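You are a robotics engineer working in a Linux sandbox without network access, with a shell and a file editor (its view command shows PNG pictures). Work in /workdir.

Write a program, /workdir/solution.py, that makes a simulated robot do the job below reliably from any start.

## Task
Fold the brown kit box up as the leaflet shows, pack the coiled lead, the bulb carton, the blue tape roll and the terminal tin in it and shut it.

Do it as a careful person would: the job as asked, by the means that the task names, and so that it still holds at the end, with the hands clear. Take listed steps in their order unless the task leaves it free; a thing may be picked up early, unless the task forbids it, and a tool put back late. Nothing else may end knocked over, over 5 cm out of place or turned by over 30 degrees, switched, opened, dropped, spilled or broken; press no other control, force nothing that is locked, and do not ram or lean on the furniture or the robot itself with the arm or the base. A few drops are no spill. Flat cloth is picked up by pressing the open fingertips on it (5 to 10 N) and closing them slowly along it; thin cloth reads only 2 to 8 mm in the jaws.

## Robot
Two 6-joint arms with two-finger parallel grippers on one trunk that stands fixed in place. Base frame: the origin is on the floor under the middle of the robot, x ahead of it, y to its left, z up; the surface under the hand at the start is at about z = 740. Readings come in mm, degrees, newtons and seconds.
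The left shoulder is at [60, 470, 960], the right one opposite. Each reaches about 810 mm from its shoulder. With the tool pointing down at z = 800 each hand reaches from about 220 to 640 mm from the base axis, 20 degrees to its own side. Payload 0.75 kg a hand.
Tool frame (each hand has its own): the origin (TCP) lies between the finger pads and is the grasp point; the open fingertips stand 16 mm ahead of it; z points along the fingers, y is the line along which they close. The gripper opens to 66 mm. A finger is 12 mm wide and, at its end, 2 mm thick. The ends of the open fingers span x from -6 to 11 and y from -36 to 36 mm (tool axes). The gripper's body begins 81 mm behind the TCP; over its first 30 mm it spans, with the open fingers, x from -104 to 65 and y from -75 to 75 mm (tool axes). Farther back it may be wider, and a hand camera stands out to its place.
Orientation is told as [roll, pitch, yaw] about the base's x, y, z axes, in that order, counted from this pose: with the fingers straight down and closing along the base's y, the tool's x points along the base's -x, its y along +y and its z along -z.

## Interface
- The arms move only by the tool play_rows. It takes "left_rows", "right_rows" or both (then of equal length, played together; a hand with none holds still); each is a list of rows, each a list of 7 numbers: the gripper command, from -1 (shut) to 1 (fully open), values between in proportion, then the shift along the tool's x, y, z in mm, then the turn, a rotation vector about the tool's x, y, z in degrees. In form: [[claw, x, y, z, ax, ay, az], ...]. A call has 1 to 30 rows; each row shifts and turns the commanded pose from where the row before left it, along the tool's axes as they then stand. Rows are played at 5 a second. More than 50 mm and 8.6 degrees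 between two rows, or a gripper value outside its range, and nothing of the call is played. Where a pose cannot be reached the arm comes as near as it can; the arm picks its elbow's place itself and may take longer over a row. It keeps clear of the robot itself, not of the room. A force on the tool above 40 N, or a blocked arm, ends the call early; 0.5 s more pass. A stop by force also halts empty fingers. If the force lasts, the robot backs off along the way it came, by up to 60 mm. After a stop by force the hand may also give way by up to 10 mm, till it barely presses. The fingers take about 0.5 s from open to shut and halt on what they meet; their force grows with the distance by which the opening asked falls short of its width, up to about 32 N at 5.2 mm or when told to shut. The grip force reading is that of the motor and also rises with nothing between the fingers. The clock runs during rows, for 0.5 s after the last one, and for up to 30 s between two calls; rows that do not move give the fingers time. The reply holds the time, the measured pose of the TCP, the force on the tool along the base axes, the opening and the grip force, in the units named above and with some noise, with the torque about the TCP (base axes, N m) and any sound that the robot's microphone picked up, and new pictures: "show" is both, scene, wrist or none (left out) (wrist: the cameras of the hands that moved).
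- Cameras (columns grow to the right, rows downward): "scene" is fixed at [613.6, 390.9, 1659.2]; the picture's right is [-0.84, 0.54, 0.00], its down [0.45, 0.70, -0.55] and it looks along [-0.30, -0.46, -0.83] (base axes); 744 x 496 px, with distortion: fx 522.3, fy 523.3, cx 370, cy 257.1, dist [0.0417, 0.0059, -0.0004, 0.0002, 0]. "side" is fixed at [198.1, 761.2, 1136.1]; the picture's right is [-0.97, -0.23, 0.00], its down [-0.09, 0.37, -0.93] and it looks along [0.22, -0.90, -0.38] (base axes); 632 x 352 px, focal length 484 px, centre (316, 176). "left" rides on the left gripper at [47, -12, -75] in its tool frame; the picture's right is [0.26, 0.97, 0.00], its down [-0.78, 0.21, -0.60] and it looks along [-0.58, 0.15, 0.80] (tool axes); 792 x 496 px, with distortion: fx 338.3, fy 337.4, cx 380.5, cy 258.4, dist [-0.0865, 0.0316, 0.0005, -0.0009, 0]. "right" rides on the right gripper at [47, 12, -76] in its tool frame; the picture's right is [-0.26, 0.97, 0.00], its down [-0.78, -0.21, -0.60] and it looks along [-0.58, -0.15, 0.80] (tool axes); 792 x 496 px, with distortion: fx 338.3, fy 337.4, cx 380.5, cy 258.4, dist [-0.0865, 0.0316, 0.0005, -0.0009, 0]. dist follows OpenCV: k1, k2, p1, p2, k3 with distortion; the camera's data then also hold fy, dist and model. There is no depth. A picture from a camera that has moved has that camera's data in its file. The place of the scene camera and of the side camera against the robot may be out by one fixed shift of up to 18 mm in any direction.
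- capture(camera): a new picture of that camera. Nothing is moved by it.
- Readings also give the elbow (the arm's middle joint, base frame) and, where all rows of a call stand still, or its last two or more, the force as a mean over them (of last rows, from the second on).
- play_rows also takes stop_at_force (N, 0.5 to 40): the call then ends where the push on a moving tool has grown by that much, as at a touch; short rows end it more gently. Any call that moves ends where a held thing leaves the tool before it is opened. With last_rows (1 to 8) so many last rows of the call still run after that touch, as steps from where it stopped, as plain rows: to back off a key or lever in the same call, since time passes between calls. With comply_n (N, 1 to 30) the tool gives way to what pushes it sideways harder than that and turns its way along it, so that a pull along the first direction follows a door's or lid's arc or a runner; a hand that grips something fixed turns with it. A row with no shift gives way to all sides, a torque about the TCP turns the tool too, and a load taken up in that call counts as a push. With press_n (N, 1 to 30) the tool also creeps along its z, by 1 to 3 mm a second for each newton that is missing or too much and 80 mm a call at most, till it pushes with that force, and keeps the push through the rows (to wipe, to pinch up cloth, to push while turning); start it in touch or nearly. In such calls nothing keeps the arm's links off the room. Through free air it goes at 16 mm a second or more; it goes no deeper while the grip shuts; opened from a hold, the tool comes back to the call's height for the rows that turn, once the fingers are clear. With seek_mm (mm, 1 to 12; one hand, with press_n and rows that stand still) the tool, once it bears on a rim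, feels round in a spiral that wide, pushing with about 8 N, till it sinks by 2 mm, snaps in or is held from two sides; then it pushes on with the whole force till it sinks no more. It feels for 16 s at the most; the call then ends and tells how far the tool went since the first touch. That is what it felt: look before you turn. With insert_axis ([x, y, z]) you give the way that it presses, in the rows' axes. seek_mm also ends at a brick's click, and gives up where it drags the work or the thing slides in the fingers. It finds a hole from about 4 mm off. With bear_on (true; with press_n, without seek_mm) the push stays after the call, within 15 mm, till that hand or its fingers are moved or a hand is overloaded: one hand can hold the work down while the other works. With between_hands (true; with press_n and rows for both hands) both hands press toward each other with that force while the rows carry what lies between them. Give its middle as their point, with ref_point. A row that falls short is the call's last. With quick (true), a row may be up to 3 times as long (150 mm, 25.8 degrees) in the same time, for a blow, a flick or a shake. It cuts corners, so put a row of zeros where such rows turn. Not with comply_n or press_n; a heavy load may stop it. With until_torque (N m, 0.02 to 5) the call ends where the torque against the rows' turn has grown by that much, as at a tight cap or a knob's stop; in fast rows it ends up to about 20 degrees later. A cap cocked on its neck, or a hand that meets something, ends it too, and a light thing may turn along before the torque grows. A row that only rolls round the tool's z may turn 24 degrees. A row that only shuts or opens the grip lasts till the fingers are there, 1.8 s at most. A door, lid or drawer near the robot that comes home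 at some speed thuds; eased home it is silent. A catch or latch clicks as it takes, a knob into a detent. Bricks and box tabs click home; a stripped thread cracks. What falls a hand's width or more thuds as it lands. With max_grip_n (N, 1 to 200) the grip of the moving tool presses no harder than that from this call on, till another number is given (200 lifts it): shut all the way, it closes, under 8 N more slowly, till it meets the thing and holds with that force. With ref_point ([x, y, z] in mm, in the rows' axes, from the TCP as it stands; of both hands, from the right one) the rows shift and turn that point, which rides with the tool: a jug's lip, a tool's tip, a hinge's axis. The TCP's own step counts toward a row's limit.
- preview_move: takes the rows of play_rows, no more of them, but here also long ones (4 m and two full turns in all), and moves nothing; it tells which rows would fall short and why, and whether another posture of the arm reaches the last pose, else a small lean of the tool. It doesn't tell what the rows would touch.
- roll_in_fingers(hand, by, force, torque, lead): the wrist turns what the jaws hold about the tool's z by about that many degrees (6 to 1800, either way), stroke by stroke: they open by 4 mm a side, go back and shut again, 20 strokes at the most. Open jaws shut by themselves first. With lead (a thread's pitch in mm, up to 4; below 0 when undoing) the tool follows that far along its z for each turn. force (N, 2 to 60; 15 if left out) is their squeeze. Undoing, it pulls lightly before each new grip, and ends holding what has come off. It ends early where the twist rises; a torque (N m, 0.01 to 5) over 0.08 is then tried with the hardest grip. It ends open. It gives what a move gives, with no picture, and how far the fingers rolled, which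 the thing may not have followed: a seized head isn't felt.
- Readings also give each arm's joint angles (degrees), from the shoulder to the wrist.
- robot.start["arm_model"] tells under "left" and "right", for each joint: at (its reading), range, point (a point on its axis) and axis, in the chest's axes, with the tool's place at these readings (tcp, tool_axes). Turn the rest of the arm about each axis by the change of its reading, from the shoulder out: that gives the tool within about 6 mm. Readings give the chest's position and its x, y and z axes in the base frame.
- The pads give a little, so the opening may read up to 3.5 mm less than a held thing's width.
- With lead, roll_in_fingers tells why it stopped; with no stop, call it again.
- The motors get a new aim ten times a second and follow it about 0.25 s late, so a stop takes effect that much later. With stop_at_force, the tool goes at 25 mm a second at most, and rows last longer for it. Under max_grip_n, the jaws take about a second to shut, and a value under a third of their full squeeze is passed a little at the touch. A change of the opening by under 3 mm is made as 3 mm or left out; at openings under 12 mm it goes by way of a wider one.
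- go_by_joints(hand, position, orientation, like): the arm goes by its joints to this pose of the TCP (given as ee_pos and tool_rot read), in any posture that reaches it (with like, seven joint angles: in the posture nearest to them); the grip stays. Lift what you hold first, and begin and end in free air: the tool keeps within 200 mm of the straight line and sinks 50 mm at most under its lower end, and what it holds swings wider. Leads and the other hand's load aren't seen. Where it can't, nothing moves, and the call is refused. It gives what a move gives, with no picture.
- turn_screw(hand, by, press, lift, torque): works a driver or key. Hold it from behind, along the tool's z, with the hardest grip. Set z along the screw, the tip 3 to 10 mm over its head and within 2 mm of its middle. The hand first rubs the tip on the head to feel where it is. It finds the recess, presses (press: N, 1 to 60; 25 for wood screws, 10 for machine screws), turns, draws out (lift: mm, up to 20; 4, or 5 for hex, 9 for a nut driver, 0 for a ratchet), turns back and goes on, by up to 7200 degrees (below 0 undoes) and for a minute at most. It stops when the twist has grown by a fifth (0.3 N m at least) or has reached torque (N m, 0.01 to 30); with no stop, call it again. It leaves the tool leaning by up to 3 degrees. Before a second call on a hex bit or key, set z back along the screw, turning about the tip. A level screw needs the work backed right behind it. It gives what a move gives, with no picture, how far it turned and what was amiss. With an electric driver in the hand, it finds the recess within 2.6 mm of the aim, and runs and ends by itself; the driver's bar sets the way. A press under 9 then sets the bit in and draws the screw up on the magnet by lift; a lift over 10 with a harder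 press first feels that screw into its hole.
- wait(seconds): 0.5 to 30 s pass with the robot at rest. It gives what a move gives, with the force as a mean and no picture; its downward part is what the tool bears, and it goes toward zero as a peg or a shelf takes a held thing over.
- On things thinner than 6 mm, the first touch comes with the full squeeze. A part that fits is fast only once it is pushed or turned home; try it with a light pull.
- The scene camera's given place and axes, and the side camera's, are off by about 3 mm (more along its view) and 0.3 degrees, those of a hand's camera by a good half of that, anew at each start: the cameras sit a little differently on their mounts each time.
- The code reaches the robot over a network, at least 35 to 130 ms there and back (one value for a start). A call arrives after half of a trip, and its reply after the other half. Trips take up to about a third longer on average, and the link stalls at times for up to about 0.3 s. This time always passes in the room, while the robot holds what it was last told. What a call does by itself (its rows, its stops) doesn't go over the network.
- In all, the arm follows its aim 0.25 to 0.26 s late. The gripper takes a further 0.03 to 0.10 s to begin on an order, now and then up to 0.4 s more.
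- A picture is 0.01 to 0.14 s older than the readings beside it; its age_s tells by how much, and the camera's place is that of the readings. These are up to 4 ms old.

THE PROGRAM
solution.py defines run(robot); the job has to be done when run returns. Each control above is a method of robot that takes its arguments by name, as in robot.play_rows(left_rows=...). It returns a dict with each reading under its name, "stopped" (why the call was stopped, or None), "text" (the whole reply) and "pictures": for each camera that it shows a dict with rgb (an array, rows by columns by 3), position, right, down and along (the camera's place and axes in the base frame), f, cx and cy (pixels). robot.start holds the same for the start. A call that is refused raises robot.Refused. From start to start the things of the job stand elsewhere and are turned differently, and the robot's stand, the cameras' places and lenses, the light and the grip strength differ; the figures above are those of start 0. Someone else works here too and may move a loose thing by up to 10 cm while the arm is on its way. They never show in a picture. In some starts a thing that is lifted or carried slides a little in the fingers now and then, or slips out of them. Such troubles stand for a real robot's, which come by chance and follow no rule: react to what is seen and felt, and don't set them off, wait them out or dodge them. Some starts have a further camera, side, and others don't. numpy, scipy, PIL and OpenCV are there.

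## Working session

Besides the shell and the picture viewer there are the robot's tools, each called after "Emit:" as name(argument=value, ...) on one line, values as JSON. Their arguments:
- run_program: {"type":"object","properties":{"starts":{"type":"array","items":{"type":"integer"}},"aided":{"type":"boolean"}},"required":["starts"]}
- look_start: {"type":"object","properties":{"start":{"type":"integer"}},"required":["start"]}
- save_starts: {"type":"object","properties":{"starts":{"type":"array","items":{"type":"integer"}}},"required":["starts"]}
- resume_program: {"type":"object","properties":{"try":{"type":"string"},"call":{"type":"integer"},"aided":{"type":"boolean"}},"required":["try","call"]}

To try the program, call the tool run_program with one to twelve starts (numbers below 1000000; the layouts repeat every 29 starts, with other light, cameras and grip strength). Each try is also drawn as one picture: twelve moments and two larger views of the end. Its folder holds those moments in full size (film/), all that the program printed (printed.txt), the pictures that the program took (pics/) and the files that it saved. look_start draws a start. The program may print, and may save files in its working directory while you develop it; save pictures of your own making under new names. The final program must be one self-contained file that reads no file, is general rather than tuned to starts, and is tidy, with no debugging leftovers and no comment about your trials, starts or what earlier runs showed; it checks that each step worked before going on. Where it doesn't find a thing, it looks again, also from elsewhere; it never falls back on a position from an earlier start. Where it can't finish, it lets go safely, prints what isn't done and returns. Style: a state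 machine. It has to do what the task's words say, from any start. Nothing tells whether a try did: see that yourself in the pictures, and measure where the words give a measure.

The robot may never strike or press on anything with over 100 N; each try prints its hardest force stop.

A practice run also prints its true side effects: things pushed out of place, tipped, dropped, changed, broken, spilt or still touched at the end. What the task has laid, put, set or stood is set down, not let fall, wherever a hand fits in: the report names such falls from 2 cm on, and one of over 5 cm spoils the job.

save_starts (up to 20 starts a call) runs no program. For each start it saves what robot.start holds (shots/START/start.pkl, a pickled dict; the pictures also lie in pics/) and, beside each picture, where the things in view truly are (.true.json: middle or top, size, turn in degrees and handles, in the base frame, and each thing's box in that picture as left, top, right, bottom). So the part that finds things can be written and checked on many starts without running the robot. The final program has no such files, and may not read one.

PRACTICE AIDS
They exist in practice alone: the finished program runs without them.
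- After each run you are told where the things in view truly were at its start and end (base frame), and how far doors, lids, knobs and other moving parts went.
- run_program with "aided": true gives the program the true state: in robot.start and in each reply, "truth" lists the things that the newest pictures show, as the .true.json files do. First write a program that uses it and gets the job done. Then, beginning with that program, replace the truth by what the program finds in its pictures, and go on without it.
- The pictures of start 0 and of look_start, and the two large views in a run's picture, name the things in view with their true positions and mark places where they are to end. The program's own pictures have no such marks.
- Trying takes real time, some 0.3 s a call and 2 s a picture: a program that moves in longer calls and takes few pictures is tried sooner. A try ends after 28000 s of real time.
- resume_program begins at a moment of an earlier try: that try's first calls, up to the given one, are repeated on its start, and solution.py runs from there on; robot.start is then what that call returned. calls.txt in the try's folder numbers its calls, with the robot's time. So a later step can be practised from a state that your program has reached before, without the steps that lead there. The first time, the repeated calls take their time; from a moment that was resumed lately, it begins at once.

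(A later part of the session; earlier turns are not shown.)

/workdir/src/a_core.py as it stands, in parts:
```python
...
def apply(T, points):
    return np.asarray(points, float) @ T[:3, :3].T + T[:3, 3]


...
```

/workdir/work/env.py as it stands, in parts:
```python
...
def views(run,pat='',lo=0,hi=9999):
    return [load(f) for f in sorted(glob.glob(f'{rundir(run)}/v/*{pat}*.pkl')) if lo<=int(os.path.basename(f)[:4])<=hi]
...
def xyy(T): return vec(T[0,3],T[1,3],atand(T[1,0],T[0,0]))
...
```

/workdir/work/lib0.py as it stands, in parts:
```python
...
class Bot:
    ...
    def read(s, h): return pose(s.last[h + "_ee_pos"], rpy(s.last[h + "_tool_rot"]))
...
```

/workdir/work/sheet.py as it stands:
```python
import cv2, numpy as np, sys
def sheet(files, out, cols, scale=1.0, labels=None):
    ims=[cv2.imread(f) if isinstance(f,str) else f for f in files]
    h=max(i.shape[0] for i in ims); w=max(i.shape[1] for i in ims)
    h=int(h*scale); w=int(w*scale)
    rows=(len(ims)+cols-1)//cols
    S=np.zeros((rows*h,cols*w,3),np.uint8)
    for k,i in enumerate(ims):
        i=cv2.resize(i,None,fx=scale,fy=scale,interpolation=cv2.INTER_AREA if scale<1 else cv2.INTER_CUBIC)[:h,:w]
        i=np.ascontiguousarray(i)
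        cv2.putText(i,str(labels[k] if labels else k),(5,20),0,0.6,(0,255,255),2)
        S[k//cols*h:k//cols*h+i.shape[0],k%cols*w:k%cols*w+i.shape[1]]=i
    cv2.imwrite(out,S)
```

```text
truly, at the start (base frame, mm): brown kit box middle [471.0, -14.0, 741.0], turned 171.0 degrees; coiled lead middle [480.0, 296.0, 750.0], turned -117.0 degrees; brown kit box inside top [471.0, -15.0, 742.0], turned 171.0 degrees; bulb carton middle [702.0, 255.0, 754.0], turned 148.0 degrees; blue tape roll middle [596.0, 219.0, 749.0], turned -6.0 degrees; terminal tin middle [361.0, -446.0, 750.0], turned -57.0 degrees; brown kit box right back ear middle [343.0, -106.0, 741.0], turned to 0.0 degrees (shut 90.0, open 0.0); brown kit box right front ear middle [378.0, 114.0, 741.0], turned to -0.0 degrees (shut 90.0, open 0.0); brown kit box right lid wing middle [334.0, -218.0, 741.0], turned to 0.0 degrees (shut 90.0, open 0.0); brown kit box inner wall middle [498.0, 154.0, 741.0], turned to -0.0 degrees (shut 90.0, open 0.0); brown kit box back wall middle [453.0, -125.0, 741.0], turned to -0.0 degrees (shut 90.0, open 0.0); brown kit box wall top middle [493.0, 125.0, 741.0], turned to -0.0 degrees (shut 90.0, open 0.0); brown kit box right side middle [360.0, 4.0, 741.0], turned to -0.0 degrees (shut 90.0, open 0.0); brown kit box front wall middle [489.0, 97.0, 741.0], turned to -0.0 degrees (shut 90.0, open 0.0); brown kit box lid middle [436.0, -231.0, 741.0], turned to 0.0 degrees (shut 90.0, open 0.0); brown kit box lid flap middle [420.0, -332.0, 741.0], turned to 0.0 degrees (shut 90.0, open 0.0)
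truly, at the end (base frame, mm): brown kit box middle [376.0, -60.0, 741.0], turned -173.0 degrees; coiled lead middle [400.0, -8.0, 753.0], turned -168.0 degrees; brown kit box inside top [376.0, -61.0, 742.0], turned -173.0 degrees; bulb carton middle [333.0, -24.0, 756.0], turned 99.0 degrees; blue tape roll middle [414.0, -64.0, 752.0], turned 126.0 degrees; terminal tin middle [344.0, -79.0, 753.0], turned -159.0 degrees; brown kit box lid middle [388.0, -158.0, 845.0], turned to 79.1 degrees (shut 90.0, open 0.0); brown kit box wall top middle [365.0, 23.0, 794.0], turned to 82.6 degrees (shut 90.0, open 0.0); brown kit box lid flap middle [382.0, -107.0, 928.0], turned to 47.6 degrees (shut 90.0, open 0.0); brown kit box right lid wing middle [305.0, -148.0, 841.0], turned to 91.1 degrees (shut 90.0, open 0.0); brown kit box front wall middle [365.0, 26.0, 768.0], turned to 89.5 degrees (shut 90.0, open 0.0); brown kit box inner wall middle [366.0, 20.0, 769.0], turned to 96.6 degrees (shut 90.0, open 0.0); brown kit box right front ear middle [308.0, 15.0, 768.0], turned to 89.9 degrees (shut 90.0, open 0.0); brown kit box left front ear middle [422.0, 30.0, 768.0], turned to 89.9 degrees (shut 90.0, open 0.0); brown kit box left lid wing middle [466.0, -127.0, 841.0], turned to 93.0 degrees (shut 90.0, open 0.0); brown kit box right back ear middle [327.0, -142.0, 768.0], turned to 105.1 degrees (shut 90.0, open 0.0)
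truly, parts that move: brown kit box right back ear turns from 90 (shut) to 0 (open) degrees: 0 at the start, -27.7 to 172 on the way, 105.1 at the end; brown kit box right front ear turns from 90 (shut) to 0 (open) degrees: -0 at the start, -27.7 to 138.5 on the way, 89.9 at the end; brown kit box right lid wing turns from 90 (shut) to 0 (open) degrees: 0 at the start, 0 to 151.6 on the way, 91.1 at the end; brown kit box inner wall turns from 90 (shut) to 0 (open) degrees: -0 at the start, -3 to 106.6 on the way, 96.6 at the end; brown kit box back wall turns from 90 (shut) to 0 (open) degrees: -0 at the start, -1.1 to 90.5 on the way, 32.9 at the end; brown kit box wall top turns from 90 (shut) to 0 (open) degrees: -0 at the start, -0.4 to 99.8 on the way, 82.6 at the end; brown kit box right side turns from 90 (shut) to 0 (open) degrees: -0 at the start, -11.1 to 147.9 on the way, 88.8 at the end; brown kit box front wall turns from 90 (shut) to 0 (open) degrees: -0 at the start, -0.6 to 90.7 on the way, 89.5 at the end
make room: the hand came down on the bulb carton
shut the box: the flap doesn't go in
shut the box: the lid doesn't stay shut
shut the box: the lid doesn't stay shut
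shut the box: the lid doesn't stay shut
shut the box: the lid doesn't stay shut
Not done: shut the box

start 67: the program ran to its end; ended at 1206 s after 608 calls; force stops 0; side effects: none; picture: runs/052_start67/film.png
truly, at the start (base frame, mm): brown kit box middle [467.0, -98.0, 741.0], turned 177.0 degrees; coiled lead middle [320.0, 284.0, 750.0], turned -162.0 degrees; brown kit box inside top [467.0, -99.0, 742.0], turned 177.0 degrees; bulb carton middle [655.0, 202.0, 754.0], turned -172.0 degrees; blue tape roll middle [424.0, 295.0, 749.0], turned 99.0 degrees; terminal tin middle [449.0, -506.0, 750.0], turned -154.0 degrees; brown kit box right back ear middle [349.0, -203.0, 741.0], turned to 0.0 degrees (shut 90.0, open 0.0); brown kit box back wall middle [461.0, -210.0, 741.0], turned to -0.0 degrees (shut 90.0, open 0.0); brown kit box right side middle [355.0, -92.0, 741.0], turned to -0.0 degrees (shut 90.0, open 0.0); brown kit box right front ear middle [361.0, 20.0, 741.0], turned to -0.0 degrees (shut 90.0, open 0.0); brown kit box right lid wing middle [352.0, -315.0, 741.0], turned to 0.0 degrees (shut 90.0, open 0.0); brown kit box lid middle [455.0, -317.0, 741.0], turned to 0.0 degrees (shut 90.0, open 0.0); brown kit box inner wall middle [477.0, 72.0, 741.0], turned to -0.0 degrees (shut 90.0, open 0.0); brown kit box wall top middle [475.0, 43.0, 741.0], turned to -0.0 degrees (shut 90.0, open 0.0); brown kit box front wall middle [473.0, 14.0, 741.0], turned to -0.0 degrees (shut 90.0, open 0.0); brown kit box left back ear middle [573.0, -216.0, 741.0], turned to 0.0 degrees (shut 90.0, open 0.0)
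truly, at the end (base frame, mm): brown kit box middle [361.0, 201.0, 741.0], turned -177.0 degrees; coiled lead middle [389.0, 223.0, 753.0], turned 146.0 degrees; brown kit box inside top [361.0, 200.0, 742.0], turned -177.0 degrees; bulb carton middle [321.0, 218.0, 756.0], turned 93.0 degrees; blue tape roll middle [394.0, 164.0, 752.0], turned -137.0 degrees; terminal tin middle [333.0, 154.0, 753.0], turned 122.0 degrees; brown kit box lid flap middle [373.0, -40.0, 900.0], turned to 47.4 degrees (shut 90.0, open 0.0); brown kit box right lid wing middle [288.0, 21.0, 834.0], turned to 91.6 degrees (shut 90.0, open 0.0); brown kit box lid middle [370.0, 12.0, 817.0], turned to 31.9 degrees (shut 90.0, open 0.0); brown kit box left lid wing middle [452.0, 29.0, 834.0], turned to 89.5 degrees (shut 90.0, open 0.0); brown kit box right back ear middle [307.0, 110.0, 768.0], turned to 79.3 degrees (shut 90.0, open 0.0); brown kit box back wall middle [367.0, 90.0, 749.0], turned to 16.7 degrees (shut 90.0, open 0.0); brown kit box left back ear middle [424.0, 117.0, 768.0], turned to 81.7 degrees (shut 90.0, open 0.0); brown kit box right side middle [274.0, 197.0, 768.0], turned to 88.7 degrees (shut 90.0, open 0.0); brown kit box left side middle [448.0, 205.0, 768.0], turned to 88.8 degrees (shut 90.0, open 0.0); brown kit box wall top middle [357.0, 284.0, 794.0], turned to 80.4 degrees (shut 90.0, open 0.0)
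truly, parts that move: brown kit box right back ear turns from 90 (shut) to 0 (open) degrees: 0 at the start, -34.7 to 136.3 on the way, 79.3 at the end; brown kit box back wall turns from 90 (shut) to 0 (open) degrees: -0 at the start, -0.6 to 43.5 on the way, 16.7 at the end; brown kit box right side turns from 90 (shut) to 0 (open) degrees: -0 at the start, -12.5 to 149.5 on the way, 88.7 at the end; brown kit box right front ear turns from 90 (shut) to 0 (open) degrees: -0 at the start, -34.8 to 140.6 on the way, 89.8 at the end; brown kit box right lid wing turns from 90 (shut) to 0 (open) degrees: 0 at the start, 0 to 153.8 on the way, 91.6 at the end; brown kit box lid turns from 90 (shut) to 0 (open) degrees: 0 at the start, -0.2 to 74.2 on the way, 31.9 at the end; brown kit box inner wall turns from 90 (shut) to 0 (open) degrees: -0 at the start, -3.6 to 108.1 on the way, 98.7 at the end; brown kit box wall top turns from 90 (shut) to 0 (open) degrees: -0 at the start, -0.3 to 99.2 on the way, 80.4 at the end
shut the box: the lid doesn't stay shut
shut the box: a hand fell short
shut the box: a hand fell short
shut the box: a hand fell short
shut the box: a hand fell short
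Not done: shut the box

start 83: the program ran to its end; ended at 448 s after 284 calls; force stops 0; side effects: none; picture: runs/052_start83/film.png
truly, at the start (base frame, mm): brown kit box middle [411.0, 12.0, 741.0], turned -163.0 degrees; coiled lead middle [420.0, 309.0, 750.0], turned -102.0 degrees; brown kit box inside top [411.0, 11.0, 742.0], turned -163.0 degrees; bulb carton middle [659.0, 188.0, 754.0], turned -6.0 degrees; blue tape roll middle [519.0, 298.0, 749.0], turned 34.0 degrees; terminal tin middle [347.0, -386.0, 750.0], turned 18.0 degrees; brown kit box right back ear middle [336.0, -127.0, 741.0], turned to 0.0 degrees (shut 90.0, open 0.0); brown kit box right side middle [303.0, -21.0, 741.0], turned to -0.0 degrees (shut 90.0, open 0.0); brown kit box back wall middle [444.0, -95.0, 741.0], turned to -0.0 degrees (shut 90.0, open 0.0); brown kit box inner wall middle [360.0, 175.0, 741.0], turned to -0.0 degrees (shut 90.0, open 0.0); brown kit box left front ear middle [485.0, 153.0, 741.0], turned to -0.0 degrees (shut 90.0, open 0.0); brown kit box wall top middle [369.0, 147.0, 741.0], turned to -0.0 degrees (shut 90.0, open 0.0); brown kit box front wall middle [377.0, 119.0, 741.0], turned to -0.0 degrees (shut 90.0, open 0.0); brown kit box right lid wing middle [378.0, -231.0, 741.0], turned to 0.0 degrees (shut 90.0, open 0.0); brown kit box right front ear middle [270.0, 86.0, 741.0], turned to -0.0 degrees (shut 90.0, open 0.0); brown kit box lid middle [476.0, -197.0, 741.0], turned to 0.0 degrees (shut 90.0, open 0.0)
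truly, at the end (base frame, mm): brown kit box middle [321.0, 0.0, 741.0], turned -178.0 degrees; coiled lead middle [421.0, 391.0, 750.0], turned -88.0 degrees; brown kit box inside top [321.0, -2.0, 743.0], turned -178.0 degrees; bulb carton middle [587.0, 462.0, 754.0], turned 27.0 degrees; blue tape roll middle [547.0, 384.0, 749.0], turned 44.0 degrees; terminal tin middle [351.0, -458.0, 750.0], turned 4.0 degrees; brown kit box right back ear middle [213.0, -116.0, 741.0], turned to -0.0 degrees (shut 90.0, open 0.0); brown kit box right side middle [208.0, -5.0, 741.0], turned to 0.0 degrees (shut 90.0, open 0.0); brown kit box back wall middle [325.0, -112.0, 741.0], turned to 0.0 degrees (shut 90.0, open 0.0); brown kit box right lid wing middle [226.0, -227.0, 741.0], turned to 0.2 degrees (shut 90.0, open 0.0); brown kit box wall top middle [315.0, 141.0, 741.0], turned to -0.4 degrees (shut 90.0, open 0.0); brown kit box inner wall middle [314.0, 169.0, 741.0], turned to 0.4 degrees (shut 90.0, open 0.0); brown kit box front wall middle [316.0, 111.0, 741.0], turned to -0.0 degrees (shut 90.0, open 0.0); brown kit box lid middle [329.0, -220.0, 741.0], turned to 0.0 degrees (shut 90.0, open 0.0); brown kit box right front ear middle [204.0, 107.0, 741.0], turned to 0.0 degrees (shut 90.0, open 0.0); brown kit box left back ear middle [437.0, -107.0, 741.0], turned to 0.0 degrees (shut 90.0, open 0.0)
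truly, parts that move: brown kit box right back ear turns from 90 (shut) to 0 (open) degrees: 0 at the start, 0 to 0 on the way, -0 at the end; brown kit box right side turns from 90 (shut) to 0 (open) degrees: -0 at the start, -0 to -0 on the way, 0 at the end; brown kit box back wall turns from 90 (shut) to 0 (open) degrees: -0 at the start, -0 to -0 on the way, 0 at the end; brown kit box inner wall turns from 90 (shut) to 0 (open) degrees: -0 at the start, -0 to 0.5 on the way, 0.4 at the end; brown kit box left front ear turns from 90 (shut) to 0 (open) degrees: -0 at the start, -0 to -0 on the way, 0 at the end; brown kit box wall top turns from 90 (shut) to 0 (open) degrees: -0 at the start, -0.5 to -0 on the way, -0.4 at the end; brown kit box front wall turns from 90 (shut) to 0 (open) degrees: -0 at the start, -0 to -0 on the way, -0 at the end; brown kit box right lid wing turns from 90 (shut) to 0 (open) degrees: 0 at the start, 0 to 0.2 on the way, 0.2 at the end
lay the blank over the table's edge: the flat box doesn't follow the hands
get hold of the blank: a hand fell short
get hold of the blank: a hand fell short
get hold of the blank: a hand fell short
get hold of the blank: a hand fell short
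get hold of the blank: a hand fell short
Not done: get hold of the blank; raise the far side; raise the near side; stand the sides up; fold the front ears in; fold the back ears in; roll the front wall in; latch the front wall; raise the far wing; raise the near wing; raise the flap; stand the wings up; pack the coiled lead; pack the bulb carton; pack the blue tape roll; pack the terminal tin; lift the lid; shut the box

start 60: the program ran to its end; ended at 1300 s after 678 calls; force stops 0; side effects: none; picture: runs/052_start60/film.png
truly, at the start (base frame, mm): brown kit box middle [471.0, -1.0, 741.0], turned -170.0 degrees; coiled lead middle [353.0, 231.0, 750.0], turned 61.0 degrees; brown kit box inside top [471.0, -2.0, 742.0], turned -170.0 degrees; bulb carton middle [546.0, 299.0, 754.0], turned 90.0 degrees; blue tape roll middle [651.0, 183.0, 749.0], turned -3.0 degrees; terminal tin middle [384.0, -410.0, 750.0], turned 160.0 degrees; brown kit box inner wall middle [442.0, 166.0, 741.0], turned to -0.0 degrees (shut 90.0, open 0.0); brown kit box wall top middle [447.0, 138.0, 741.0], turned to -0.0 degrees (shut 90.0, open 0.0); brown kit box front wall middle [452.0, 110.0, 741.0], turned to -0.0 degrees (shut 90.0, open 0.0); brown kit box right front ear middle [341.0, 90.0, 741.0], turned to -0.0 degrees (shut 90.0, open 0.0); brown kit box left front ear middle [562.0, 129.0, 741.0], turned to -0.0 degrees (shut 90.0, open 0.0); brown kit box right back ear middle [380.0, -130.0, 741.0], turned to 0.0 degrees (shut 90.0, open 0.0); brown kit box right side middle [360.0, -20.0, 741.0], turned to -0.0 degrees (shut 90.0, open 0.0); brown kit box right lid wing middle [409.0, -238.0, 741.0], turned to 0.0 degrees (shut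 90.0, open 0.0); brown kit box back wall middle [491.0, -111.0, 741.0], turned to -0.0 degrees (shut 90.0, open 0.0); brown kit box left side middle [582.0, 19.0, 741.0], turned to -0.0 degrees (shut 90.0, open 0.0)
truly, at the end (base frame, mm): brown kit box middle [384.0, 6.0, 741.0], turned -180.0 degrees; coiled lead middle [414.0, 36.0, 753.0], turned 19.0 degrees; brown kit box inside top [384.0, 5.0, 742.0], turned -180.0 degrees; bulb carton middle [347.0, 35.0, 756.0], turned 90.0 degrees; blue tape roll middle [416.0, -33.0, 752.0], turned 114.0 degrees; terminal tin middle [349.0, -31.0, 753.0], turned 61.0 degrees; brown kit box wall top middle [384.0, 90.0, 794.0], turned to 80.2 degrees (shut 90.0, open 0.0); brown kit box front wall middle [384.0, 92.0, 768.0], turned to 89.5 degrees (shut 90.0, open 0.0); brown kit box right front ear middle [327.0, 89.0, 768.0], turned to 89.6 degrees (shut 90.0, open 0.0); brown kit box inner wall middle [384.0, 86.0, 769.0], turned to 98.9 degrees (shut 90.0, open 0.0); brown kit box lid flap middle [384.0, 82.0, 767.0], turned to 86.3 degrees (shut 90.0, open 0.0); brown kit box left front ear middle [441.0, 90.0, 768.0], turned to 89.6 degrees (shut 90.0, open 0.0); brown kit box lid middle [384.0, 0.0, 792.0], turned to 93.6 degrees (shut 90.0, open 0.0); brown kit box back wall middle [384.0, -80.0, 768.0], turned to 88.0 degrees (shut 90.0, open 0.0); brown kit box right back ear middle [327.0, -77.0, 768.0], turned to 89.5 degrees (shut 90.0, open 0.0); brown kit box right lid wing middle [302.0, 3.0, 771.0], turned to 89.0 degrees (shut 90.0, open 0.0)
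truly, parts that move: brown kit box inner wall turns from 90 (shut) to 0 (open) degrees: -0 at the start, -3.8 to 107.9 on the way, 98.9 at the end; brown kit box wall top turns from 90 (shut) to 0 (open) degrees: -0 at the start, -0.4 to 91.3 on the way, 80.2 at the end; brown kit box front wall turns from 90 (shut) to 0 (open) degrees: -0 at the start, -0.9 to 90.5 on the way, 89.5 at the end; brown kit box right front ear turns from 90 (shut) to 0 (open) degrees: -0 at the start, -32.3 to 140.4 on the way, 89.6 at the end; brown kit box left front ear turns from 90 (shut) to 0 (open) degrees: -0 at the start, -31.9 to 139.8 on the way, 89.6 at the end; brown kit box right back ear turns from 90 (shut) to 0 (open) degrees: 0 at the start, -32.3 to 142.2 on the way, 89.5 at the end; brown kit box right side turns from 90 (shut) to 0 (open) degrees: -0 at the start, -9.7 to 149.2 on the way, 89.5 at the end; brown kit box right lid wing turns from 90 (shut) to 0 (open) degrees: 0 at the start, 0 to 149.6 on the way, 89 at the end
make room: stopped in row 9 (left hand): the held thing left the tool; the commanded pose is now the measured one
make room: the coiled lead has been moved

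start 62: the program ran to its end; ended at 386 s after 236 calls; force stops 0; side effects: none; picture: runs/052_start62/film.png
truly, at the start (base frame, mm): brown kit box middle [439.0, -18.0, 741.0], turned -154.0 degrees; coiled lead middle [308.0, 256.0, 750.0], turned -167.0 degrees; brown kit box inside top [440.0, -20.0, 742.0], turned -154.0 degrees; bulb carton middle [440.0, 376.0, 754.0], turned 66.0 degrees; blue tape roll middle [447.0, 253.0, 749.0], turned -61.0 degrees; terminal tin middle [448.0, -512.0, 750.0], turned 6.0 degrees; brown kit box inner wall middle [366.0, 135.0, 741.0], turned to -0.0 degrees (shut 90.0, open 0.0); brown kit box wall top middle [378.0, 109.0, 741.0], turned to -0.0 degrees (shut 90.0, open 0.0); brown kit box front wall middle [391.0, 83.0, 741.0], turned to -0.0 degrees (shut 90.0, open 0.0); brown kit box right front ear middle [290.0, 34.0, 741.0], turned to -0.0 degrees (shut 90.0, open 0.0); brown kit box right side middle [338.0, -67.0, 741.0], turned to -0.0 degrees (shut 90.0, open 0.0); brown kit box left front ear middle [492.0, 131.0, 741.0], turned to -0.0 degrees (shut 90.0, open 0.0); brown kit box right back ear middle [386.0, -167.0, 741.0], turned to 0.0 degrees (shut 90.0, open 0.0); brown kit box back wall middle [488.0, -119.0, 741.0], turned to -0.0 degrees (shut 90.0, open 0.0); brown kit box left side middle [541.0, 30.0, 741.0], turned to -0.0 degrees (shut 90.0, open 0.0); brown kit box right lid wing middle [443.0, -264.0, 741.0], turned to 0.0 degrees (shut 90.0, open 0.0)
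truly, at the end (base frame, mm): brown kit box middle [320.0, -4.0, 741.0], turned -178.0 degrees; coiled lead middle [349.0, 408.0, 750.0], turned -138.0 degrees; brown kit box inside top [320.0, -5.0, 743.0], turned -178.0 degrees; bulb carton middle [440.0, 376.0, 754.0], turned 66.0 degrees; blue tape roll middle [526.0, 340.0, 749.0], turned -47.0 degrees; terminal tin middle [448.0, -512.0, 750.0], turned 6.0 degrees; brown kit box right back ear middle [211.0, -118.0, 741.0], turned to 0.1 degrees (shut 90.0, open 0.0); brown kit box right side middle [207.0, -7.0, 741.0], turned to 0.0 degrees (shut 90.0, open 0.0); brown kit box back wall middle [323.0, -116.0, 741.0], turned to 0.0 degrees (shut 90.0, open 0.0); brown kit box right lid wing middle [224.0, -230.0, 741.0], turned to 0.2 degrees (shut 90.0, open 0.0); brown kit box lid middle [326.0, -223.0, 741.0], turned to -0.0 degrees (shut 90.0, open 0.0); brown kit box right front ear middle [204.0, 105.0, 741.0], turned to 0.0 degrees (shut 90.0, open 0.0); brown kit box wall top middle [315.0, 137.0, 741.0], turned to -0.3 degrees (shut 90.0, open 0.0); brown kit box inner wall middle [315.0, 166.0, 741.0], turned to 0.3 degrees (shut 90.0, open 0.0); brown kit box front wall middle [316.0, 108.0, 741.0], turned to 0.0 degrees (shut 90.0, open 0.0); brown kit box left back ear middle [435.0, -112.0, 741.0], turned to 0.0 degrees (shut 90.0, open 0.0)
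truly, parts that move: brown kit box inner wall turns from 90 (shut) to 0 (open) degrees: -0 at the start, -0 to 0.6 on the way, 0.3 at the end; brown kit box wall top turns from 90 (shut) to 0 (open) degrees: -0 at the start, -0.5 to -0 on the way, -0.3 at the end; brown kit box front wall turns from 90 (shut) to 0 (open) degrees: -0 at the start, -0 to -0 on the way, 0 at the end; brown kit box right front ear turns from 90 (shut) to 0 (open) degrees: -0 at the start, -0 to -0 on the way, 0 at the end; brown kit box right side turns from 90 (shut) to 0 (open) degrees: -0 at the start, -0 to -0 on the way, 0 at the end; brown kit box left front ear turns from 90 (shut) to 0 (open) degrees: -0 at the start, -0 to -0 on the way, 0 at the end; brown kit box right back ear turns from 90 (shut) to 0 (open) degrees: 0 at the start, 0 to 0.1 on the way, 0.1 at the end; brown kit box back wall turns from 90 (shut) to 0 (open) degrees: -0 at the start, -0.1 to -0 on the way, 0 at the end
lay the blank over the table's edge: the flat box doesn't follow the hands
get hold of the blank: a hand fell short
get hold of the blank: a hand fell short
get hold of the blank: a hand fell short
get hold of the blank: a hand fell short
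get hold of the blank: a hand fell short
Not done: get hold of the blank; raise the far side; raise the near side; stand the sides up; fold the front ears in; fold the back ears in; roll the front wall in; latch the front wall; raise the far wing; raise the near wing; raise the flap; stand the wings up; pack the coiled lead; pack the bulb carton; pack the blue tape roll; pack the terminal tin; lift the lid; shut the box

start 64: the program ran to its end; ended at 1126 s after 605 calls; force stops 0; side effects: none; picture: runs/052_start64/film.png
truly, at the start (base frame, mm): brown kit box middle [389.0, -33.0, 741.0], turned 168.0 degrees; coiled lead middle [360.0, 330.0, 750.0], turned -69.0 degrees; brown kit box inside top [389.0, -34.0, 742.0], turned 168.0 degrees; bulb carton middle [621.0, 233.0, 754.0], turned -60.0 degrees; blue tape roll middle [591.0, 149.0, 749.0], turned -4.0 degrees; terminal tin middle [387.0, -462.0, 750.0], turned 150.0 degrees; brown kit box inner wall middle [425.0, 133.0, 741.0], turned to -0.0 degrees (shut 90.0, open 0.0); brown kit box back wall middle [365.0, -142.0, 741.0], turned to -0.0 degrees (shut 90.0, open 0.0); brown kit box right back ear middle [256.0, -118.0, 741.0], turned to 0.0 degrees (shut 90.0, open 0.0); brown kit box wall top middle [419.0, 105.0, 741.0], turned to -0.0 degrees (shut 90.0, open 0.0); brown kit box right front ear middle [303.0, 101.0, 741.0], turned to -0.0 degrees (shut 90.0, open 0.0); brown kit box front wall middle [413.0, 77.0, 741.0], turned to -0.0 degrees (shut 90.0, open 0.0); brown kit box lid middle [342.0, -247.0, 741.0], turned to 0.0 degrees (shut 90.0, open 0.0); brown kit box right lid wing middle [241.0, -229.0, 741.0], turned to 0.0 degrees (shut 90.0, open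 0.0); brown kit box right side middle [279.0, -9.0, 741.0], turned to -0.0 degrees (shut 90.0, open 0.0); brown kit box left back ear middle [475.0, -166.0, 741.0], turned to 0.0 degrees (shut 90.0, open 0.0)
truly, at the end (base frame, mm): brown kit box middle [386.0, 1.0, 741.0], turned 179.0 degrees; coiled lead middle [417.0, 34.0, 753.0], turned -132.0 degrees; brown kit box inside top [386.0, 0.0, 742.0], turned 179.0 degrees; bulb carton middle [349.0, 36.0, 756.0], turned -90.0 degrees; blue tape roll middle [417.0, -36.0, 752.0], turned 118.0 degrees; terminal tin middle [353.0, -37.0, 753.0], turned 58.0 degrees; brown kit box wall top middle [386.0, 84.0, 794.0], turned to 81.4 degrees (shut 90.0, open 0.0); brown kit box front wall middle [386.0, 87.0, 768.0], turned to 89.5 degrees (shut 90.0, open 0.0); brown kit box right front ear middle [329.0, 85.0, 768.0], turned to 89.6 degrees (shut 90.0, open 0.0); brown kit box inner wall middle [386.0, 81.0, 769.0], turned to 97.8 degrees (shut 90.0, open 0.0); brown kit box lid flap middle [386.0, 77.0, 769.0], turned to 86.7 degrees (shut 90.0, open 0.0); brown kit box left front ear middle [444.0, 83.0, 768.0], turned to 89.6 degrees (shut 90.0, open 0.0); brown kit box lid middle [386.0, -5.0, 793.0], turned to 93.1 degrees (shut 90.0, open 0.0); brown kit box back wall middle [385.0, -86.0, 768.0], turned to 87.7 degrees (shut 90.0, open 0.0); brown kit box right back ear middle [327.0, -81.0, 768.0], turned to 89.7 degrees (shut 90.0, open 0.0); brown kit box right lid wing middle [303.0, -1.0, 772.0], turned to 89.5 degrees (shut 90.0, open 0.0)
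truly, parts that move: brown kit box inner wall turns from 90 (shut) to 0 (open) degrees: -0 at the start, -3.8 to 107.6 on the way, 97.8 at the end; brown kit box back wall turns from 90 (shut) to 0 (open) degrees: -0 at the start, -0.6 to 90.5 on the way, 87.7 at the end; brown kit box right back ear turns from 90 (shut) to 0 (open) degrees: 0 at the start, -38.4 to 141.3 on the way, 89.7 at the end; brown kit box wall top turns from 90 (shut) to 0 (open) degrees: -0 at the start, -0.1 to 99.1 on the way, 81.4 at the end; brown kit box right front ear turns from 90 (shut) to 0 (open) degrees: -0 at the start, -38.5 to 139.8 on the way, 89.6 at the end; brown kit box front wall turns from 90 (shut) to 0 (open) degrees: -0 at the start, -0.5 to 90.6 on the way, 89.5 at the end; brown kit box lid turns from 90 (shut) to 0 (open) degrees: 0 at the start, -0.5 to 93.1 on the way, 93.1 at the end; brown kit box right lid wing turns from 90 (shut) to 0 (open) degrees: 0 at the start, 0 to 150.5 on the way, 89.5 at the end

start 65: the program ran to its end; ended at 1146 s after 572 calls; force stops 0; side effects: none; picture: runs/052_start65/film.png
truly, at the start (base frame, mm): brown kit box middle [467.0, -9.0, 741.0], turned 166.0 degrees; coiled lead middle [319.0, 206.0, 750.0], turned -110.0 degrees; brown kit box inside top [467.0, -10.0, 742.0], turned 166.0 degrees; bulb carton middle [545.0, 248.0, 754.0], turned -24.0 degrees; blue tape roll middle [642.0, 240.0, 749.0], turned 16.0 degrees; terminal tin middle [501.0, -426.0, 750.0], turned -54.0 degrees; brown kit box right back ear middle [331.0, -90.0, 741.0], turned to 0.0 degrees (shut 90.0, open 0.0); brown kit box right lid wing middle [314.0, -201.0, 741.0], turned to 0.0 degrees (shut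 90.0, open 0.0); brown kit box back wall middle [440.0, -117.0, 741.0], turned to -0.0 degrees (shut 90.0, open 0.0); brown kit box right side middle [358.0, 18.0, 741.0], turned to -0.0 degrees (shut 90.0, open 0.0); brown kit box lid middle [415.0, -222.0, 741.0], turned to 0.0 degrees (shut 90.0, open 0.0); brown kit box right front ear middle [384.0, 127.0, 741.0], turned to -0.0 degrees (shut 90.0, open 0.0); brown kit box left back ear middle [550.0, -144.0, 741.0], turned to 0.0 degrees (shut 90.0, open 0.0); brown kit box lid flap middle [390.0, -322.0, 741.0], turned to 0.0 degrees (shut 90.0, open 0.0); brown kit box left lid wing middle [514.0, -250.0, 741.0], turned to 0.0 degrees (shut 90.0, open 0.0); brown kit box front wall middle [494.0, 100.0, 741.0], turned to -0.0 degrees (shut 90.0, open 0.0)
truly, at the end (base frame, mm): brown kit box middle [378.0, -1.0, 741.0], turned 179.0 degrees; coiled lead middle [409.0, 29.0, 753.0], turned -163.0 degrees; brown kit box inside top [378.0, -2.0, 742.0], turned 179.0 degrees; bulb carton middle [341.0, 28.0, 756.0], turned -91.0 degrees; blue tape roll middle [408.0, -42.0, 752.0], turned -53.0 degrees; terminal tin middle [343.0, -40.0, 753.0], turned -152.0 degrees; brown kit box wall top middle [379.0, 82.0, 794.0], turned to 82.0 degrees (shut 90.0, open 0.0); brown kit box front wall middle [379.0, 85.0, 768.0], turned to 89.5 degrees (shut 90.0, open 0.0); brown kit box lid flap middle [379.0, 75.0, 771.0], turned to 87.5 degrees (shut 90.0, open 0.0); brown kit box right front ear middle [322.0, 83.0, 768.0], turned to 89.6 degrees (shut 90.0, open 0.0); brown kit box inner wall middle [379.0, 79.0, 769.0], turned to 97.2 degrees (shut 90.0, open 0.0); brown kit box left front ear middle [436.0,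 81.0, 768.0], turned to 89.6 degrees (shut 90.0, open 0.0); brown kit box lid middle [378.0, -7.0, 793.0], turned to 92.3 degrees (shut 90.0, open 0.0); brown kit box back wall middle [377.0, -88.0, 768.0], turned to 87.9 degrees (shut 90.0, open 0.0); brown kit box right back ear middle [319.0, -83.0, 768.0], turned to 89.5 degrees (shut 90.0, open 0.0); brown kit box right lid wing middle [297.0, -3.0, 773.0], turned to 92.4 degrees (shut 90.0, open 0.0)
truly, parts that move: brown kit box right back ear turns from 90 (shut) to 0 (open) degrees: 0 at the start, -39.1 to 141.2 on the way, 89.5 at the end; brown kit box right lid wing turns from 90 (shut) to 0 (open) degrees: 0 at the start, 0 to 155.4 on the way, 92.4 at the end; brown kit box back wall turns from 90 (shut) to 0 (open) degrees: -0 at the start, -0.4 to 90.5 on the way, 87.9 at the end; brown kit box right side turns from 90 (shut) to 0 (open) degrees: -0 at the start, -7.3 to 150.7 on the way, 89.3 at the end; brown kit box lid turns from 90 (shut) to 0 (open) degrees: 0 at the start, -0.6 to 92.3 on the way, 92.3 at the end; brown kit box right front ear turns from 90 (shut) to 0 (open) degrees: -0 at the start, -39.2 to 140.6 on the way, 89.6 at the end; brown kit box left back ear turns from 90 (shut) to 0 (open) degrees: 0 at the start, -68.4 to 138.6 on the way, 89.5 at the end; brown kit box lid flap turns from 90 (shut) to 0 (open) degrees: 0 at the start, 0 to 116.5 on the way, 87.5 at the end
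```

```bash
cd /workdir; for s in 83 62; do echo == $s; grep -v "stops so far" runs/052_start$s/dev.txt | sed -n '/^\[04 /,$p' | cut -c1-190 | head -24; done; grep -n "drag\|^\[0[45]" runs/052_start83/trace.txt | cut -c1-200 | head -50
```

```text
== 83
[04 @116 206s] lay the blank over the table's edge
   look 120: moved [-0.6 -0.3 -0.1] err [-3.9  2.8 -0.5] ['347/0.007'] | 
   look 133: moved [-42.6  -7.   13.9] err [-4.5  2.  -0.3] ['310/0.007'] | 
   look 150: moved [-22.6  -0.5   8.8] err [-4.5  1.3 -1. ] ['287/0.006'] | 
   look 164: moved [-16.6   0.2   6.4] err [-4.7  0.9 -0.6] ['286/0.007'] | 
   look 178: moved [-11.4  -0.1   4.7] err [-4.5  1.2 -1. ] ['270/0.007'] | 
   look 193: moved [-9.3  0.4  3.8] err [-5.3  0.7 -0.6] ['262/0.006'] | 
   look 207: moved [-7.5 -0.   3.3] err [-4.7  1.1 -1. ] ['257/0.007'] | 
   TROUBLE 220 the flat box doesn't follow the hands []
   look 228: moved [-6.   0.3  2.7] err [-4.5  1.4 -0.5] ['270/0.007'] | 
[04_1 @228 380s] lay the blank over the table's edge
   look 232: moved [ 0.1  0.3 -0. ] err [-4.4  1.7 -0.5] ['277/0.008'] | 
[05 @232 383s] get hold of the blank
   TEXT 233 right hand out of reach, approached as far as the arm can: row 11 (row 11: the arm would meet the robot's body; short by 10.0 mm and 0.0 degrees)
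   TROUBLE 233 a hand fell short ['crease_front', 'go', 'move', '_send']
   look 240: moved [-0.3 -0.1  0. ] err [-4.8  1.6 -0.5] ['260/0.007'] | 
[05_1 @240 394s] get hold of the blank
   look 244: moved [ 0.1  0.1 -0. ] err [-4.7  1.7 -0.5] ['278/0.008'] | 
   TEXT 245 right hand out of reach, approached as far as the arm can: row 11 (row 11: the arm would meet the robot's body; short by 19.0 mm and 0.0 degrees)
   TROUBLE 245 a hand fell short ['crease_front', 'go', 'move', '_send']
   look 252: moved [ 0.2 -0.1  0.1] err [-4.5  1.6 -0.4] ['263/0.008'] | 
[05_2 @252 409s] get hold of the blank
   look 256: moved [ 0.   0.1 -0.1] err [-4.5  1.7 -0.5] ['274/0.008'] | 
   TEXT 257 right hand out of reach, approached as far as the arm can: row 11 (row 11: the arm would meet the robot's body; short by 20.0 mm and 0.0 degrees)
== 62
[04 @66 141s] lay the blank over the table's edge
   look 70: moved [-0.2 -0.1 -0. ] err [-2.5 -0.5 -0.4] ['344/0.010'] | 
   look 87: moved [-47.9  -3.   17. ] err [-1.7 -2.   0. ] ['315/0.007'] | 
   look 100: moved [-24.3   0.6  10.3] err [-1.7 -1.9  0.1] ['289/0.007'] | 
   look 114: moved [-16.1   1.4   6.8] err [-2.2 -2.6  0.3] ['288/0.007'] | 
   look 130: moved [-10.5   0.9   4.9] err [-2.1 -2.2 -0. ] ['280/0.007'] | 
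   look 147: moved [-7.9  1.1  3.9] err [-2.2 -2.   0.3] ['286/0.007'] | 
   look 160: moved [-5.7  1.   3.2] err [-2.4 -2.2 -0.3] ['281/0.007'] | 
   TROUBLE 172 the flat box doesn't follow the hands []
   look 180: moved [-4.7  2.   2.3] err [-1.7 -2.2 -0.1] ['287/0.007'] | 
[04_1 @180 316s] lay the blank over the table's edge
   look 184: moved [-0.  -0.3  0. ] err [-1.8 -2.5 -0.1] ['287/0.008'] | 
[05 @184 319s] get hold of the blank
   TEXT 185 right hand out of reach, approached as far as the arm can: row 13 (row 13: the arm would meet the robot's body; short by 13.0 mm and 0.0 degrees)
   TROUBLE 185 a hand fell short ['crease_front', 'go', 'move', '_send']
   look 192: moved [-0.3 -0.1  0. ] err [-2.  -2.6 -0.1] ['263/0.007'] | 
[05_1 @192 331s] get hold of the blank
   look 196: moved [ 0.  0. -0.] err [-2.  -2.5 -0.1] ['285/0.008'] | 
   TEXT 197 right hand out of reach, approached as far as the arm can: row 13 (row 13: the arm would meet the robot's body; short by 18.0 mm and 0.0 degrees)
   TROUBLE 197 a hand fell short ['crease_front', 'go', 'move', '_send']
   look 204: moved [-0.   0.1 -0. ] err [-2.  -2.5 -0.1] ['263/0.007'] | 
[05_2 @204 346s] get hold of the blank
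   look 208: moved [0.2 0.2 0. ] err [-1.8 -2.3 -0.1] ['281/0.008'] | 
   TEXT 209 right hand out of reach, approached as far as the arm can: row 11 (row 11: the arm would meet the robot's body; short by 18.0 mm and 0.0 degrees)
102:[04 @116 206s] lay the blank over the table's edge
106:  121 lay_over_edge.drag.go._send | F [  -0.8 -147.9   14.6] m[-0.8  2.1  1.1] w0.0
107:  122 lay_over_edge.drag.go._send | B [ -0.2 170.6  15. ] m[-0.2  0.6  1.5] w0.0
108:  123 lay_over_edge.drag._send | F [  -0.3 -148.3    3.1] m[-0.3  1.7  1.6] w0.0 | B [  0.7 170.6   2.4] m[0.7 0.6 0.9] w0.0
109:  124 lay_over_edge.drag.bear._send | F [  -0.5 -148.3    2.7] m[-0.5  1.7  1.2] w0.0
110:  125 lay_over_edge.drag.bear._send | B [  0.6 170.7   2.1] m[0.6 0.7 0.6] w0.0
111:  126 lay_over_edge.drag._send | F [  55.3 -160.8    2.4] m[-4.7 -1.1  0.9] w0.0 | B [171.7 140.8   1.7] m[-1.2  1.1  0.2] w0.0
112:  127 lay_over_edge.drag.bear._send | F [  58.8 -161.1    2.5] m[-1.2 -1.4  1. ] w0.0
113:  128 lay_over_edge.drag.bear._send | B [172.7 139.7   2.7] m[-0.2  0.   1.2] w0.0
114:  129 lay_over_edge.drag._send | F [  59.9 -160.3   33.5] m[-0.1 -0.5  2. ] w0.0 | B [172.7 139.6  33.3] m[-0.2 -0.1  1.8] w0.0
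118:  134 lay_over_edge.drag.go._send | F [  -2.6 -149.4   14.3] m[-2.6  0.6  0.8] w0.0
119:  135 lay_over_edge.drag.go._send | B [ -1.7 169.   16.1] m[-1.7 -1.   2.6] w0.0
120:  136 lay_over_edge.drag.settle._send | F [  -1.1 -151.8   12.8] m[-1.1 -1.8 -0.7] w0.0 | B [  1.1 170.8  11.6] m[ 1.1  0.8 -1.9] w0.0
121:  137 lay_over_edge.drag.settle._send | F [   1.1 -150.9   12.8] m[ 1.1 -0.9 -0.7] w0.0 | B [  1.2 170.9  11.5] m[ 1.2  0.9 -2. ] w0.0
122:  138 lay_over_edge.drag.settle._send | B [  1.2 170.9  11.6] m[ 1.2  0.9 -1.9] w0.0
123:  139 lay_over_edge.drag.settle._send | B [  0.8 170.9  13.3] m[ 0.8  0.9 -0.2] w0.0
124:  140 lay_over_edge.drag._send | F [   1.  -149.7    2.3] m[1.  0.3 0.8] w0.0 | B [  0.2 169.3   2. ] m[ 0.2 -0.7  0.5] w0.0
125:  141 lay_over_edge.drag.bear._send | F [   0.8 -149.6    2.2] m[0.8 0.4 0.7] w0.0
126:  142 lay_over_edge.drag.bear._send | B [  0.  169.3   1.8] m[ 0.  -0.7  0.3] w0.0
127:  143 lay_over_edge.drag._send | F [  -0.2 -147.5    2.4] m[3.5 1.8 0.9] w0.0 | B [ 59.8 166.6   1.6] m[-5.7  3.5  0.1] w0.0
128:  144 lay_over_edge.drag.bear._send | F [  -1.2 -147.6    2.2] m[2.6 1.8 0.7] w0.0
129:  145 lay_over_edge.drag.bear._send | B [ 64.7 162.1   1.7] m[-0.9 -0.9  0.2] w0.0
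130:  146 lay_over_edge.drag._send | F [  -3.9 -147.4   33.2] m[-0.1  1.9  1.7] w0.0 | B [ 65.9 162.5  31.4] m[ 0.4 -0.5 -0.1] w0.0
134:  151 lay_over_edge.drag.go._send | F [  -2.5 -148.7   15.6] m[-2.5  1.3  2.1] w0.0
135:  152 lay_over_edge.drag.go._send | B [ -0.7 168.7  13. ] m[-0.7 -1.3 -0.5] w0.0
136:  153 lay_over_edge.drag.settle._send | F [  -1.2 -150.9   13.2] m[-1.2 -0.9 -0.3] w0.0
137:  154 lay_over_edge.drag._send | F [   0.8 -151.5    2.5] m[ 0.8 -1.5  1. ] w0.0 | B [ -0.6 168.5   2. ] m[-0.6 -1.5  0.5] w0.0
138:  155 lay_over_edge.drag.bear._send | F [   0.7 -151.6    2.3] m[ 0.7 -1.6  0.8] w0.0
139:  156 lay_over_edge.drag.bear._send | B [ -0.7 168.5   1.8] m[-0.7 -1.5  0.3] w0.0
140:  157 lay_over_edge.drag._send | F [   1.  -151.6    2.4] m[0.8 0.2 0.9] w0.0 | B [ 40.2 166.6   1.9] m[-4.7  1.6  0.4] w0.0
141:  158 lay_over_edge.drag.bear._send | F [   1.2 -151.8    2.4] m[1.  0.1 0.9] w0.0
142:  159 lay_over_edge.drag.bear._send | B [ 45.  163.5   1.9] m[ 0.2 -1.5  0.4] w0.0
143:  160 lay_over_edge.drag._send | F [   2.5 -153.5   32.2] m[ 2.3 -1.6  0.7] w0.0 | B [ 44.5 162.9  31.4] m[-0.3 -2.2 -0.1] w0.0
147:  165 lay_over_edge.drag.go._send | F [  -1.5 -150.1   14.9] m[-1.5 -0.1  1.4] w0.0
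148:  166 lay_over_edge.drag.go._send | B [ -0.8 168.3  16.2] m[-0.8 -1.7  2.7] w0.0
149:  167 lay_over_edge.drag.settle._send | B [  0.1 169.7  12.4] m[ 0.1 -0.3 -1.1] w0.0
150:  168 lay_over_edge.drag._send | F [  -0.9 -150.6    3.5] m[-0.9 -0.6  2. ] w0.0 | B [  0.6 170.2   1.9] m[0.6 0.2 0.4] w0.0
151:  169 lay_over_edge.drag.bear._send | F [  -1.2 -150.8    2.4] m[-1.2 -0.8  0.9] w0.0
152:  170 lay_over_edge.drag.bear._send | B [  0.5 170.2   1.7] m[0.5 0.2 0.2] w0.0
153:  171 lay_over_edge.drag._send | F [  -1.  -151.1    2.3] m[-0.5  0.   0.8] w0.0 | B [ 26.2 169.4   1.8] m[-7.5  2.3  0.3] w0.0
154:  172 lay_over_edge.drag.bear._send | F [  -0.8 -151.1    2.3] m[-0.3  0.   0.8] w0.0
155:  173 lay_over_edge.drag.bear._send | B [ 30.1 167.4   2. ] m[-3.5  0.3  0.5] w0.0
156:  174 lay_over_edge.drag._send | F [  -1.1 -152.1   33.8] m[-0.6 -1.1  2.3] w0.0 | B [ 34.1 167.3  30.2] m[ 0.5  0.2 -1.3] w0.0
160:  179 lay_over_edge.drag.go._send | F [  -1.2 -149.6   16.4] m[-1.2  0.4  2.9] w0.0
161:  180 lay_over_edge.drag.go._send | B [ -0.8 169.5  14.9] m[-0.8 -0.5  1.4] w0.0
162:  181 lay_over_edge.drag.settle._send | F [   0.6 -151.9   11.5] m[ 0.6 -1.9 -2. ] w0.0
163:  182 lay_over_edge.drag.settle._send | F [  -0.5 -150.6   12.2] m[-0.5 -0.6 -1.3] w0.0
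164:  183 lay_over_edge.drag._send | F [  -1.3 -149.6    2.1] m[-1.3  0.4  0.6] w0.0 | B [  0.1 170.4   1.8] m[0.1 0.4 0.3] w0.0
165:  184 lay_over_edge.drag.bear._send | F [  -1.5 -149.7    1.9] m[-1.5  0.3  0.4] w0.0
166:  185 lay_over_edge.drag.bear._send | B [ -0.  170.4   1.6] m[-0.   0.4  0.1] w0.0
```

```bash
cd /workdir/work; cat > t.py <<'E'
exec(open('env.py').read())
for d in sorted(glob.glob('/workdir/runs/052_*')):
    V=[v for v in views(os.path.basename(d),'lay_over_edge') if v.hand=='left' or 1]
    V=V[1::2]
    print(d[-7:], 'start',xyy(V[0].true_box) if V else '')
    for a,b in list(zip(V,V[1:]))[:4]:
        out=[]
        for y in (-150,170):
            p0=apply(a.true_box,[0,y,0]); off=apply(a.true_box,[0,y,0])*0
            pc=apply(b.box,[0,y,0]); p1=apply(b.true_box,[0,y,0])
            out.append(f"cmd {(pc-p0)[:2]} got {(p1-p0)[:2]}")
        print('    F',out[0],'  B',out[1], 'at',apply(a.true_box,[0,170,0])[:2])
E
python3 t.py
```

```text
start59 start [471. -14. 171.]
    F cmd [-218.3   18.9] got [-179.9   21.5]   B cmd [-157.2   15.2] got [-107.5   18.3] at [ 444.4 -181.9]
    F cmd [-2.3 -6.5] got [ 3.2 -4.7]   B cmd [-28.4  -7.2] got [-7.9 -5.3] at [ 336.9 -163.6]
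    F cmd [-5.9 -0.7] got [-4.  2.]   B cmd [-18.9  -0.9] got [-4.  2.] at [ 328.9 -168.9]
start60 start [ 471.   -1. -170.]
    F cmd [-159.     3.5] got [-140.8    5.8]   B cmd [-226.4   -1.1] got [-151.9    4.1] at [ 500.5 -168.4]
    F cmd [ 9.9 -3.4] got [ 7.  -1.7]   B cmd [-44.   -6.4] got [-20.8  -4.4] at [ 348.7 -164.3]
    F cmd [ 1.2 -1. ] got [ 1.6 -0.9]   B cmd [-19.2  -1.4] got [-4.  -1.1] at [ 327.9 -168.8]
start61 start [ 457. -152.  161.]
    F cmd [-226.8  189.9] got [-162.6  167.1]   B cmd [-100.2  173.3] got [-69.6 149.8] at [ 401.7 -312.7]
    F cmd [-31.4  -8.5] got [-24.2  -6.9]   B cmd [-16.9  -8.7] got [-13.1  -7.1] at [ 332.1 -162.9]
start62 start [ 439.  -18. -154.]
    F cmd [-67.   36.1] got [-64.4  29.9]   B cmd [-235.1    4.9] got [-138.2    4.5] at [ 513.5 -170.8]
    F cmd [10.3  2.9] got [ 6.3 -2.2]   B cmd [-68.8  -3.9] got [-15.7  -6.1] at [ 375.3 -166.3]
    F cmd [2.7 6. ] got [-0.2  0.9]   B cmd [-50.1   3. ] got [-16.8  -1. ] at [ 359.7 -172.3]
    F cmd [2.9 5. ] got [-1.4  1.2]   B cmd [-30.1   3.8] got [-7.   0.8] at [ 342.8 -173.4]
start64 start [389. -33. 168.]
    F cmd [-127.    42.8] got [-104.2   38.3]   B cmd [-45.5  36.2] got [-37.7  31.3] at [ 353.7 -199.3]
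start65 start [467.  -9. 166.]
    F cmd [-224.5   14.9] got [-185.9   19.4]   B cmd [-130.5    5.9] got [-102.9   10. ] at [ 425.9 -174. ]
start66 start [402. -36. 166.]
    F cmd [-142.1   47.5] got [-113.7   44.4]   B cmd [-50.1  38.3] got [-41.8  35. ] at [ 360.9 -201. ]
start67 start [467. -98. 177.]
    F cmd [-185.5  117.5] got [-166.7  108. ]   B cmd [-167.   117.1] got [-133.2  108. ] at [ 458.1 -267.8]
    F cmd [ 14.8 -12.1] got [  8.9 -12.8]   B cmd [ -7.6 -12.5] got [ -7.9 -13.2] at [ 324.9 -159.8]
start76 start [446. 155. 168.]
    F cmd [-191.  -183.5] got [-106.9 -130.8]   B cmd [-113.5 -190.3] got [ -79.4 -135.4] at [410.7 -11.3]
    F cmd [-62. -26.] got [-42. -19.]   B cmd [-18.3 -28.4] got [-14.2 -21.2] at [ 331.3 -146.7]
    F cmd [-11.9  -3.1] got [-6.6 -2.9]   B cmd [-0.9 -3.3] got [-1.  -3.1] at [ 317.1 -167.9]
start77 start 
start83 start [ 411.   12. -163.]
    F cmd [-54.5  -8.9] got [-53.2  -5.7]   B cmd [-171.1  -22.1] got [-91.2 -14.8] at [ 460.7 -150.6]
    F cmd [ 9.3 -1.1] got [ 1.8 -1.8]   B cmd [-61.7  -5.6] got [-14.8  -4.3] at [ 369.5 -165.4]
    F cmd [6.8 1.4] got [0.2 0.5]   B cmd [-43.5  -0.8] got [-10.9  -0.6] at [ 354.7 -169.7]
    F cmd [6.7 0.8] got [-1.4  1.2]   B cmd [-30.7  -0.3] got [-7.   0.8] at [ 343.8 -170.4]
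start85 start [384. 104. 172.]
    F cmd [-103.8 -123.4] got [-58.4 -83.9]   B cmd [ -51.8 -126.4] got [-36.2 -86.2] at [360.3 -64.3]
    F cmd [-34.1 -22.4] got [-25.8 -15.7]   B cmd [ -8.1 -23.2] got [ -9.1 -16.4] at [ 324.1 -150.6]
```

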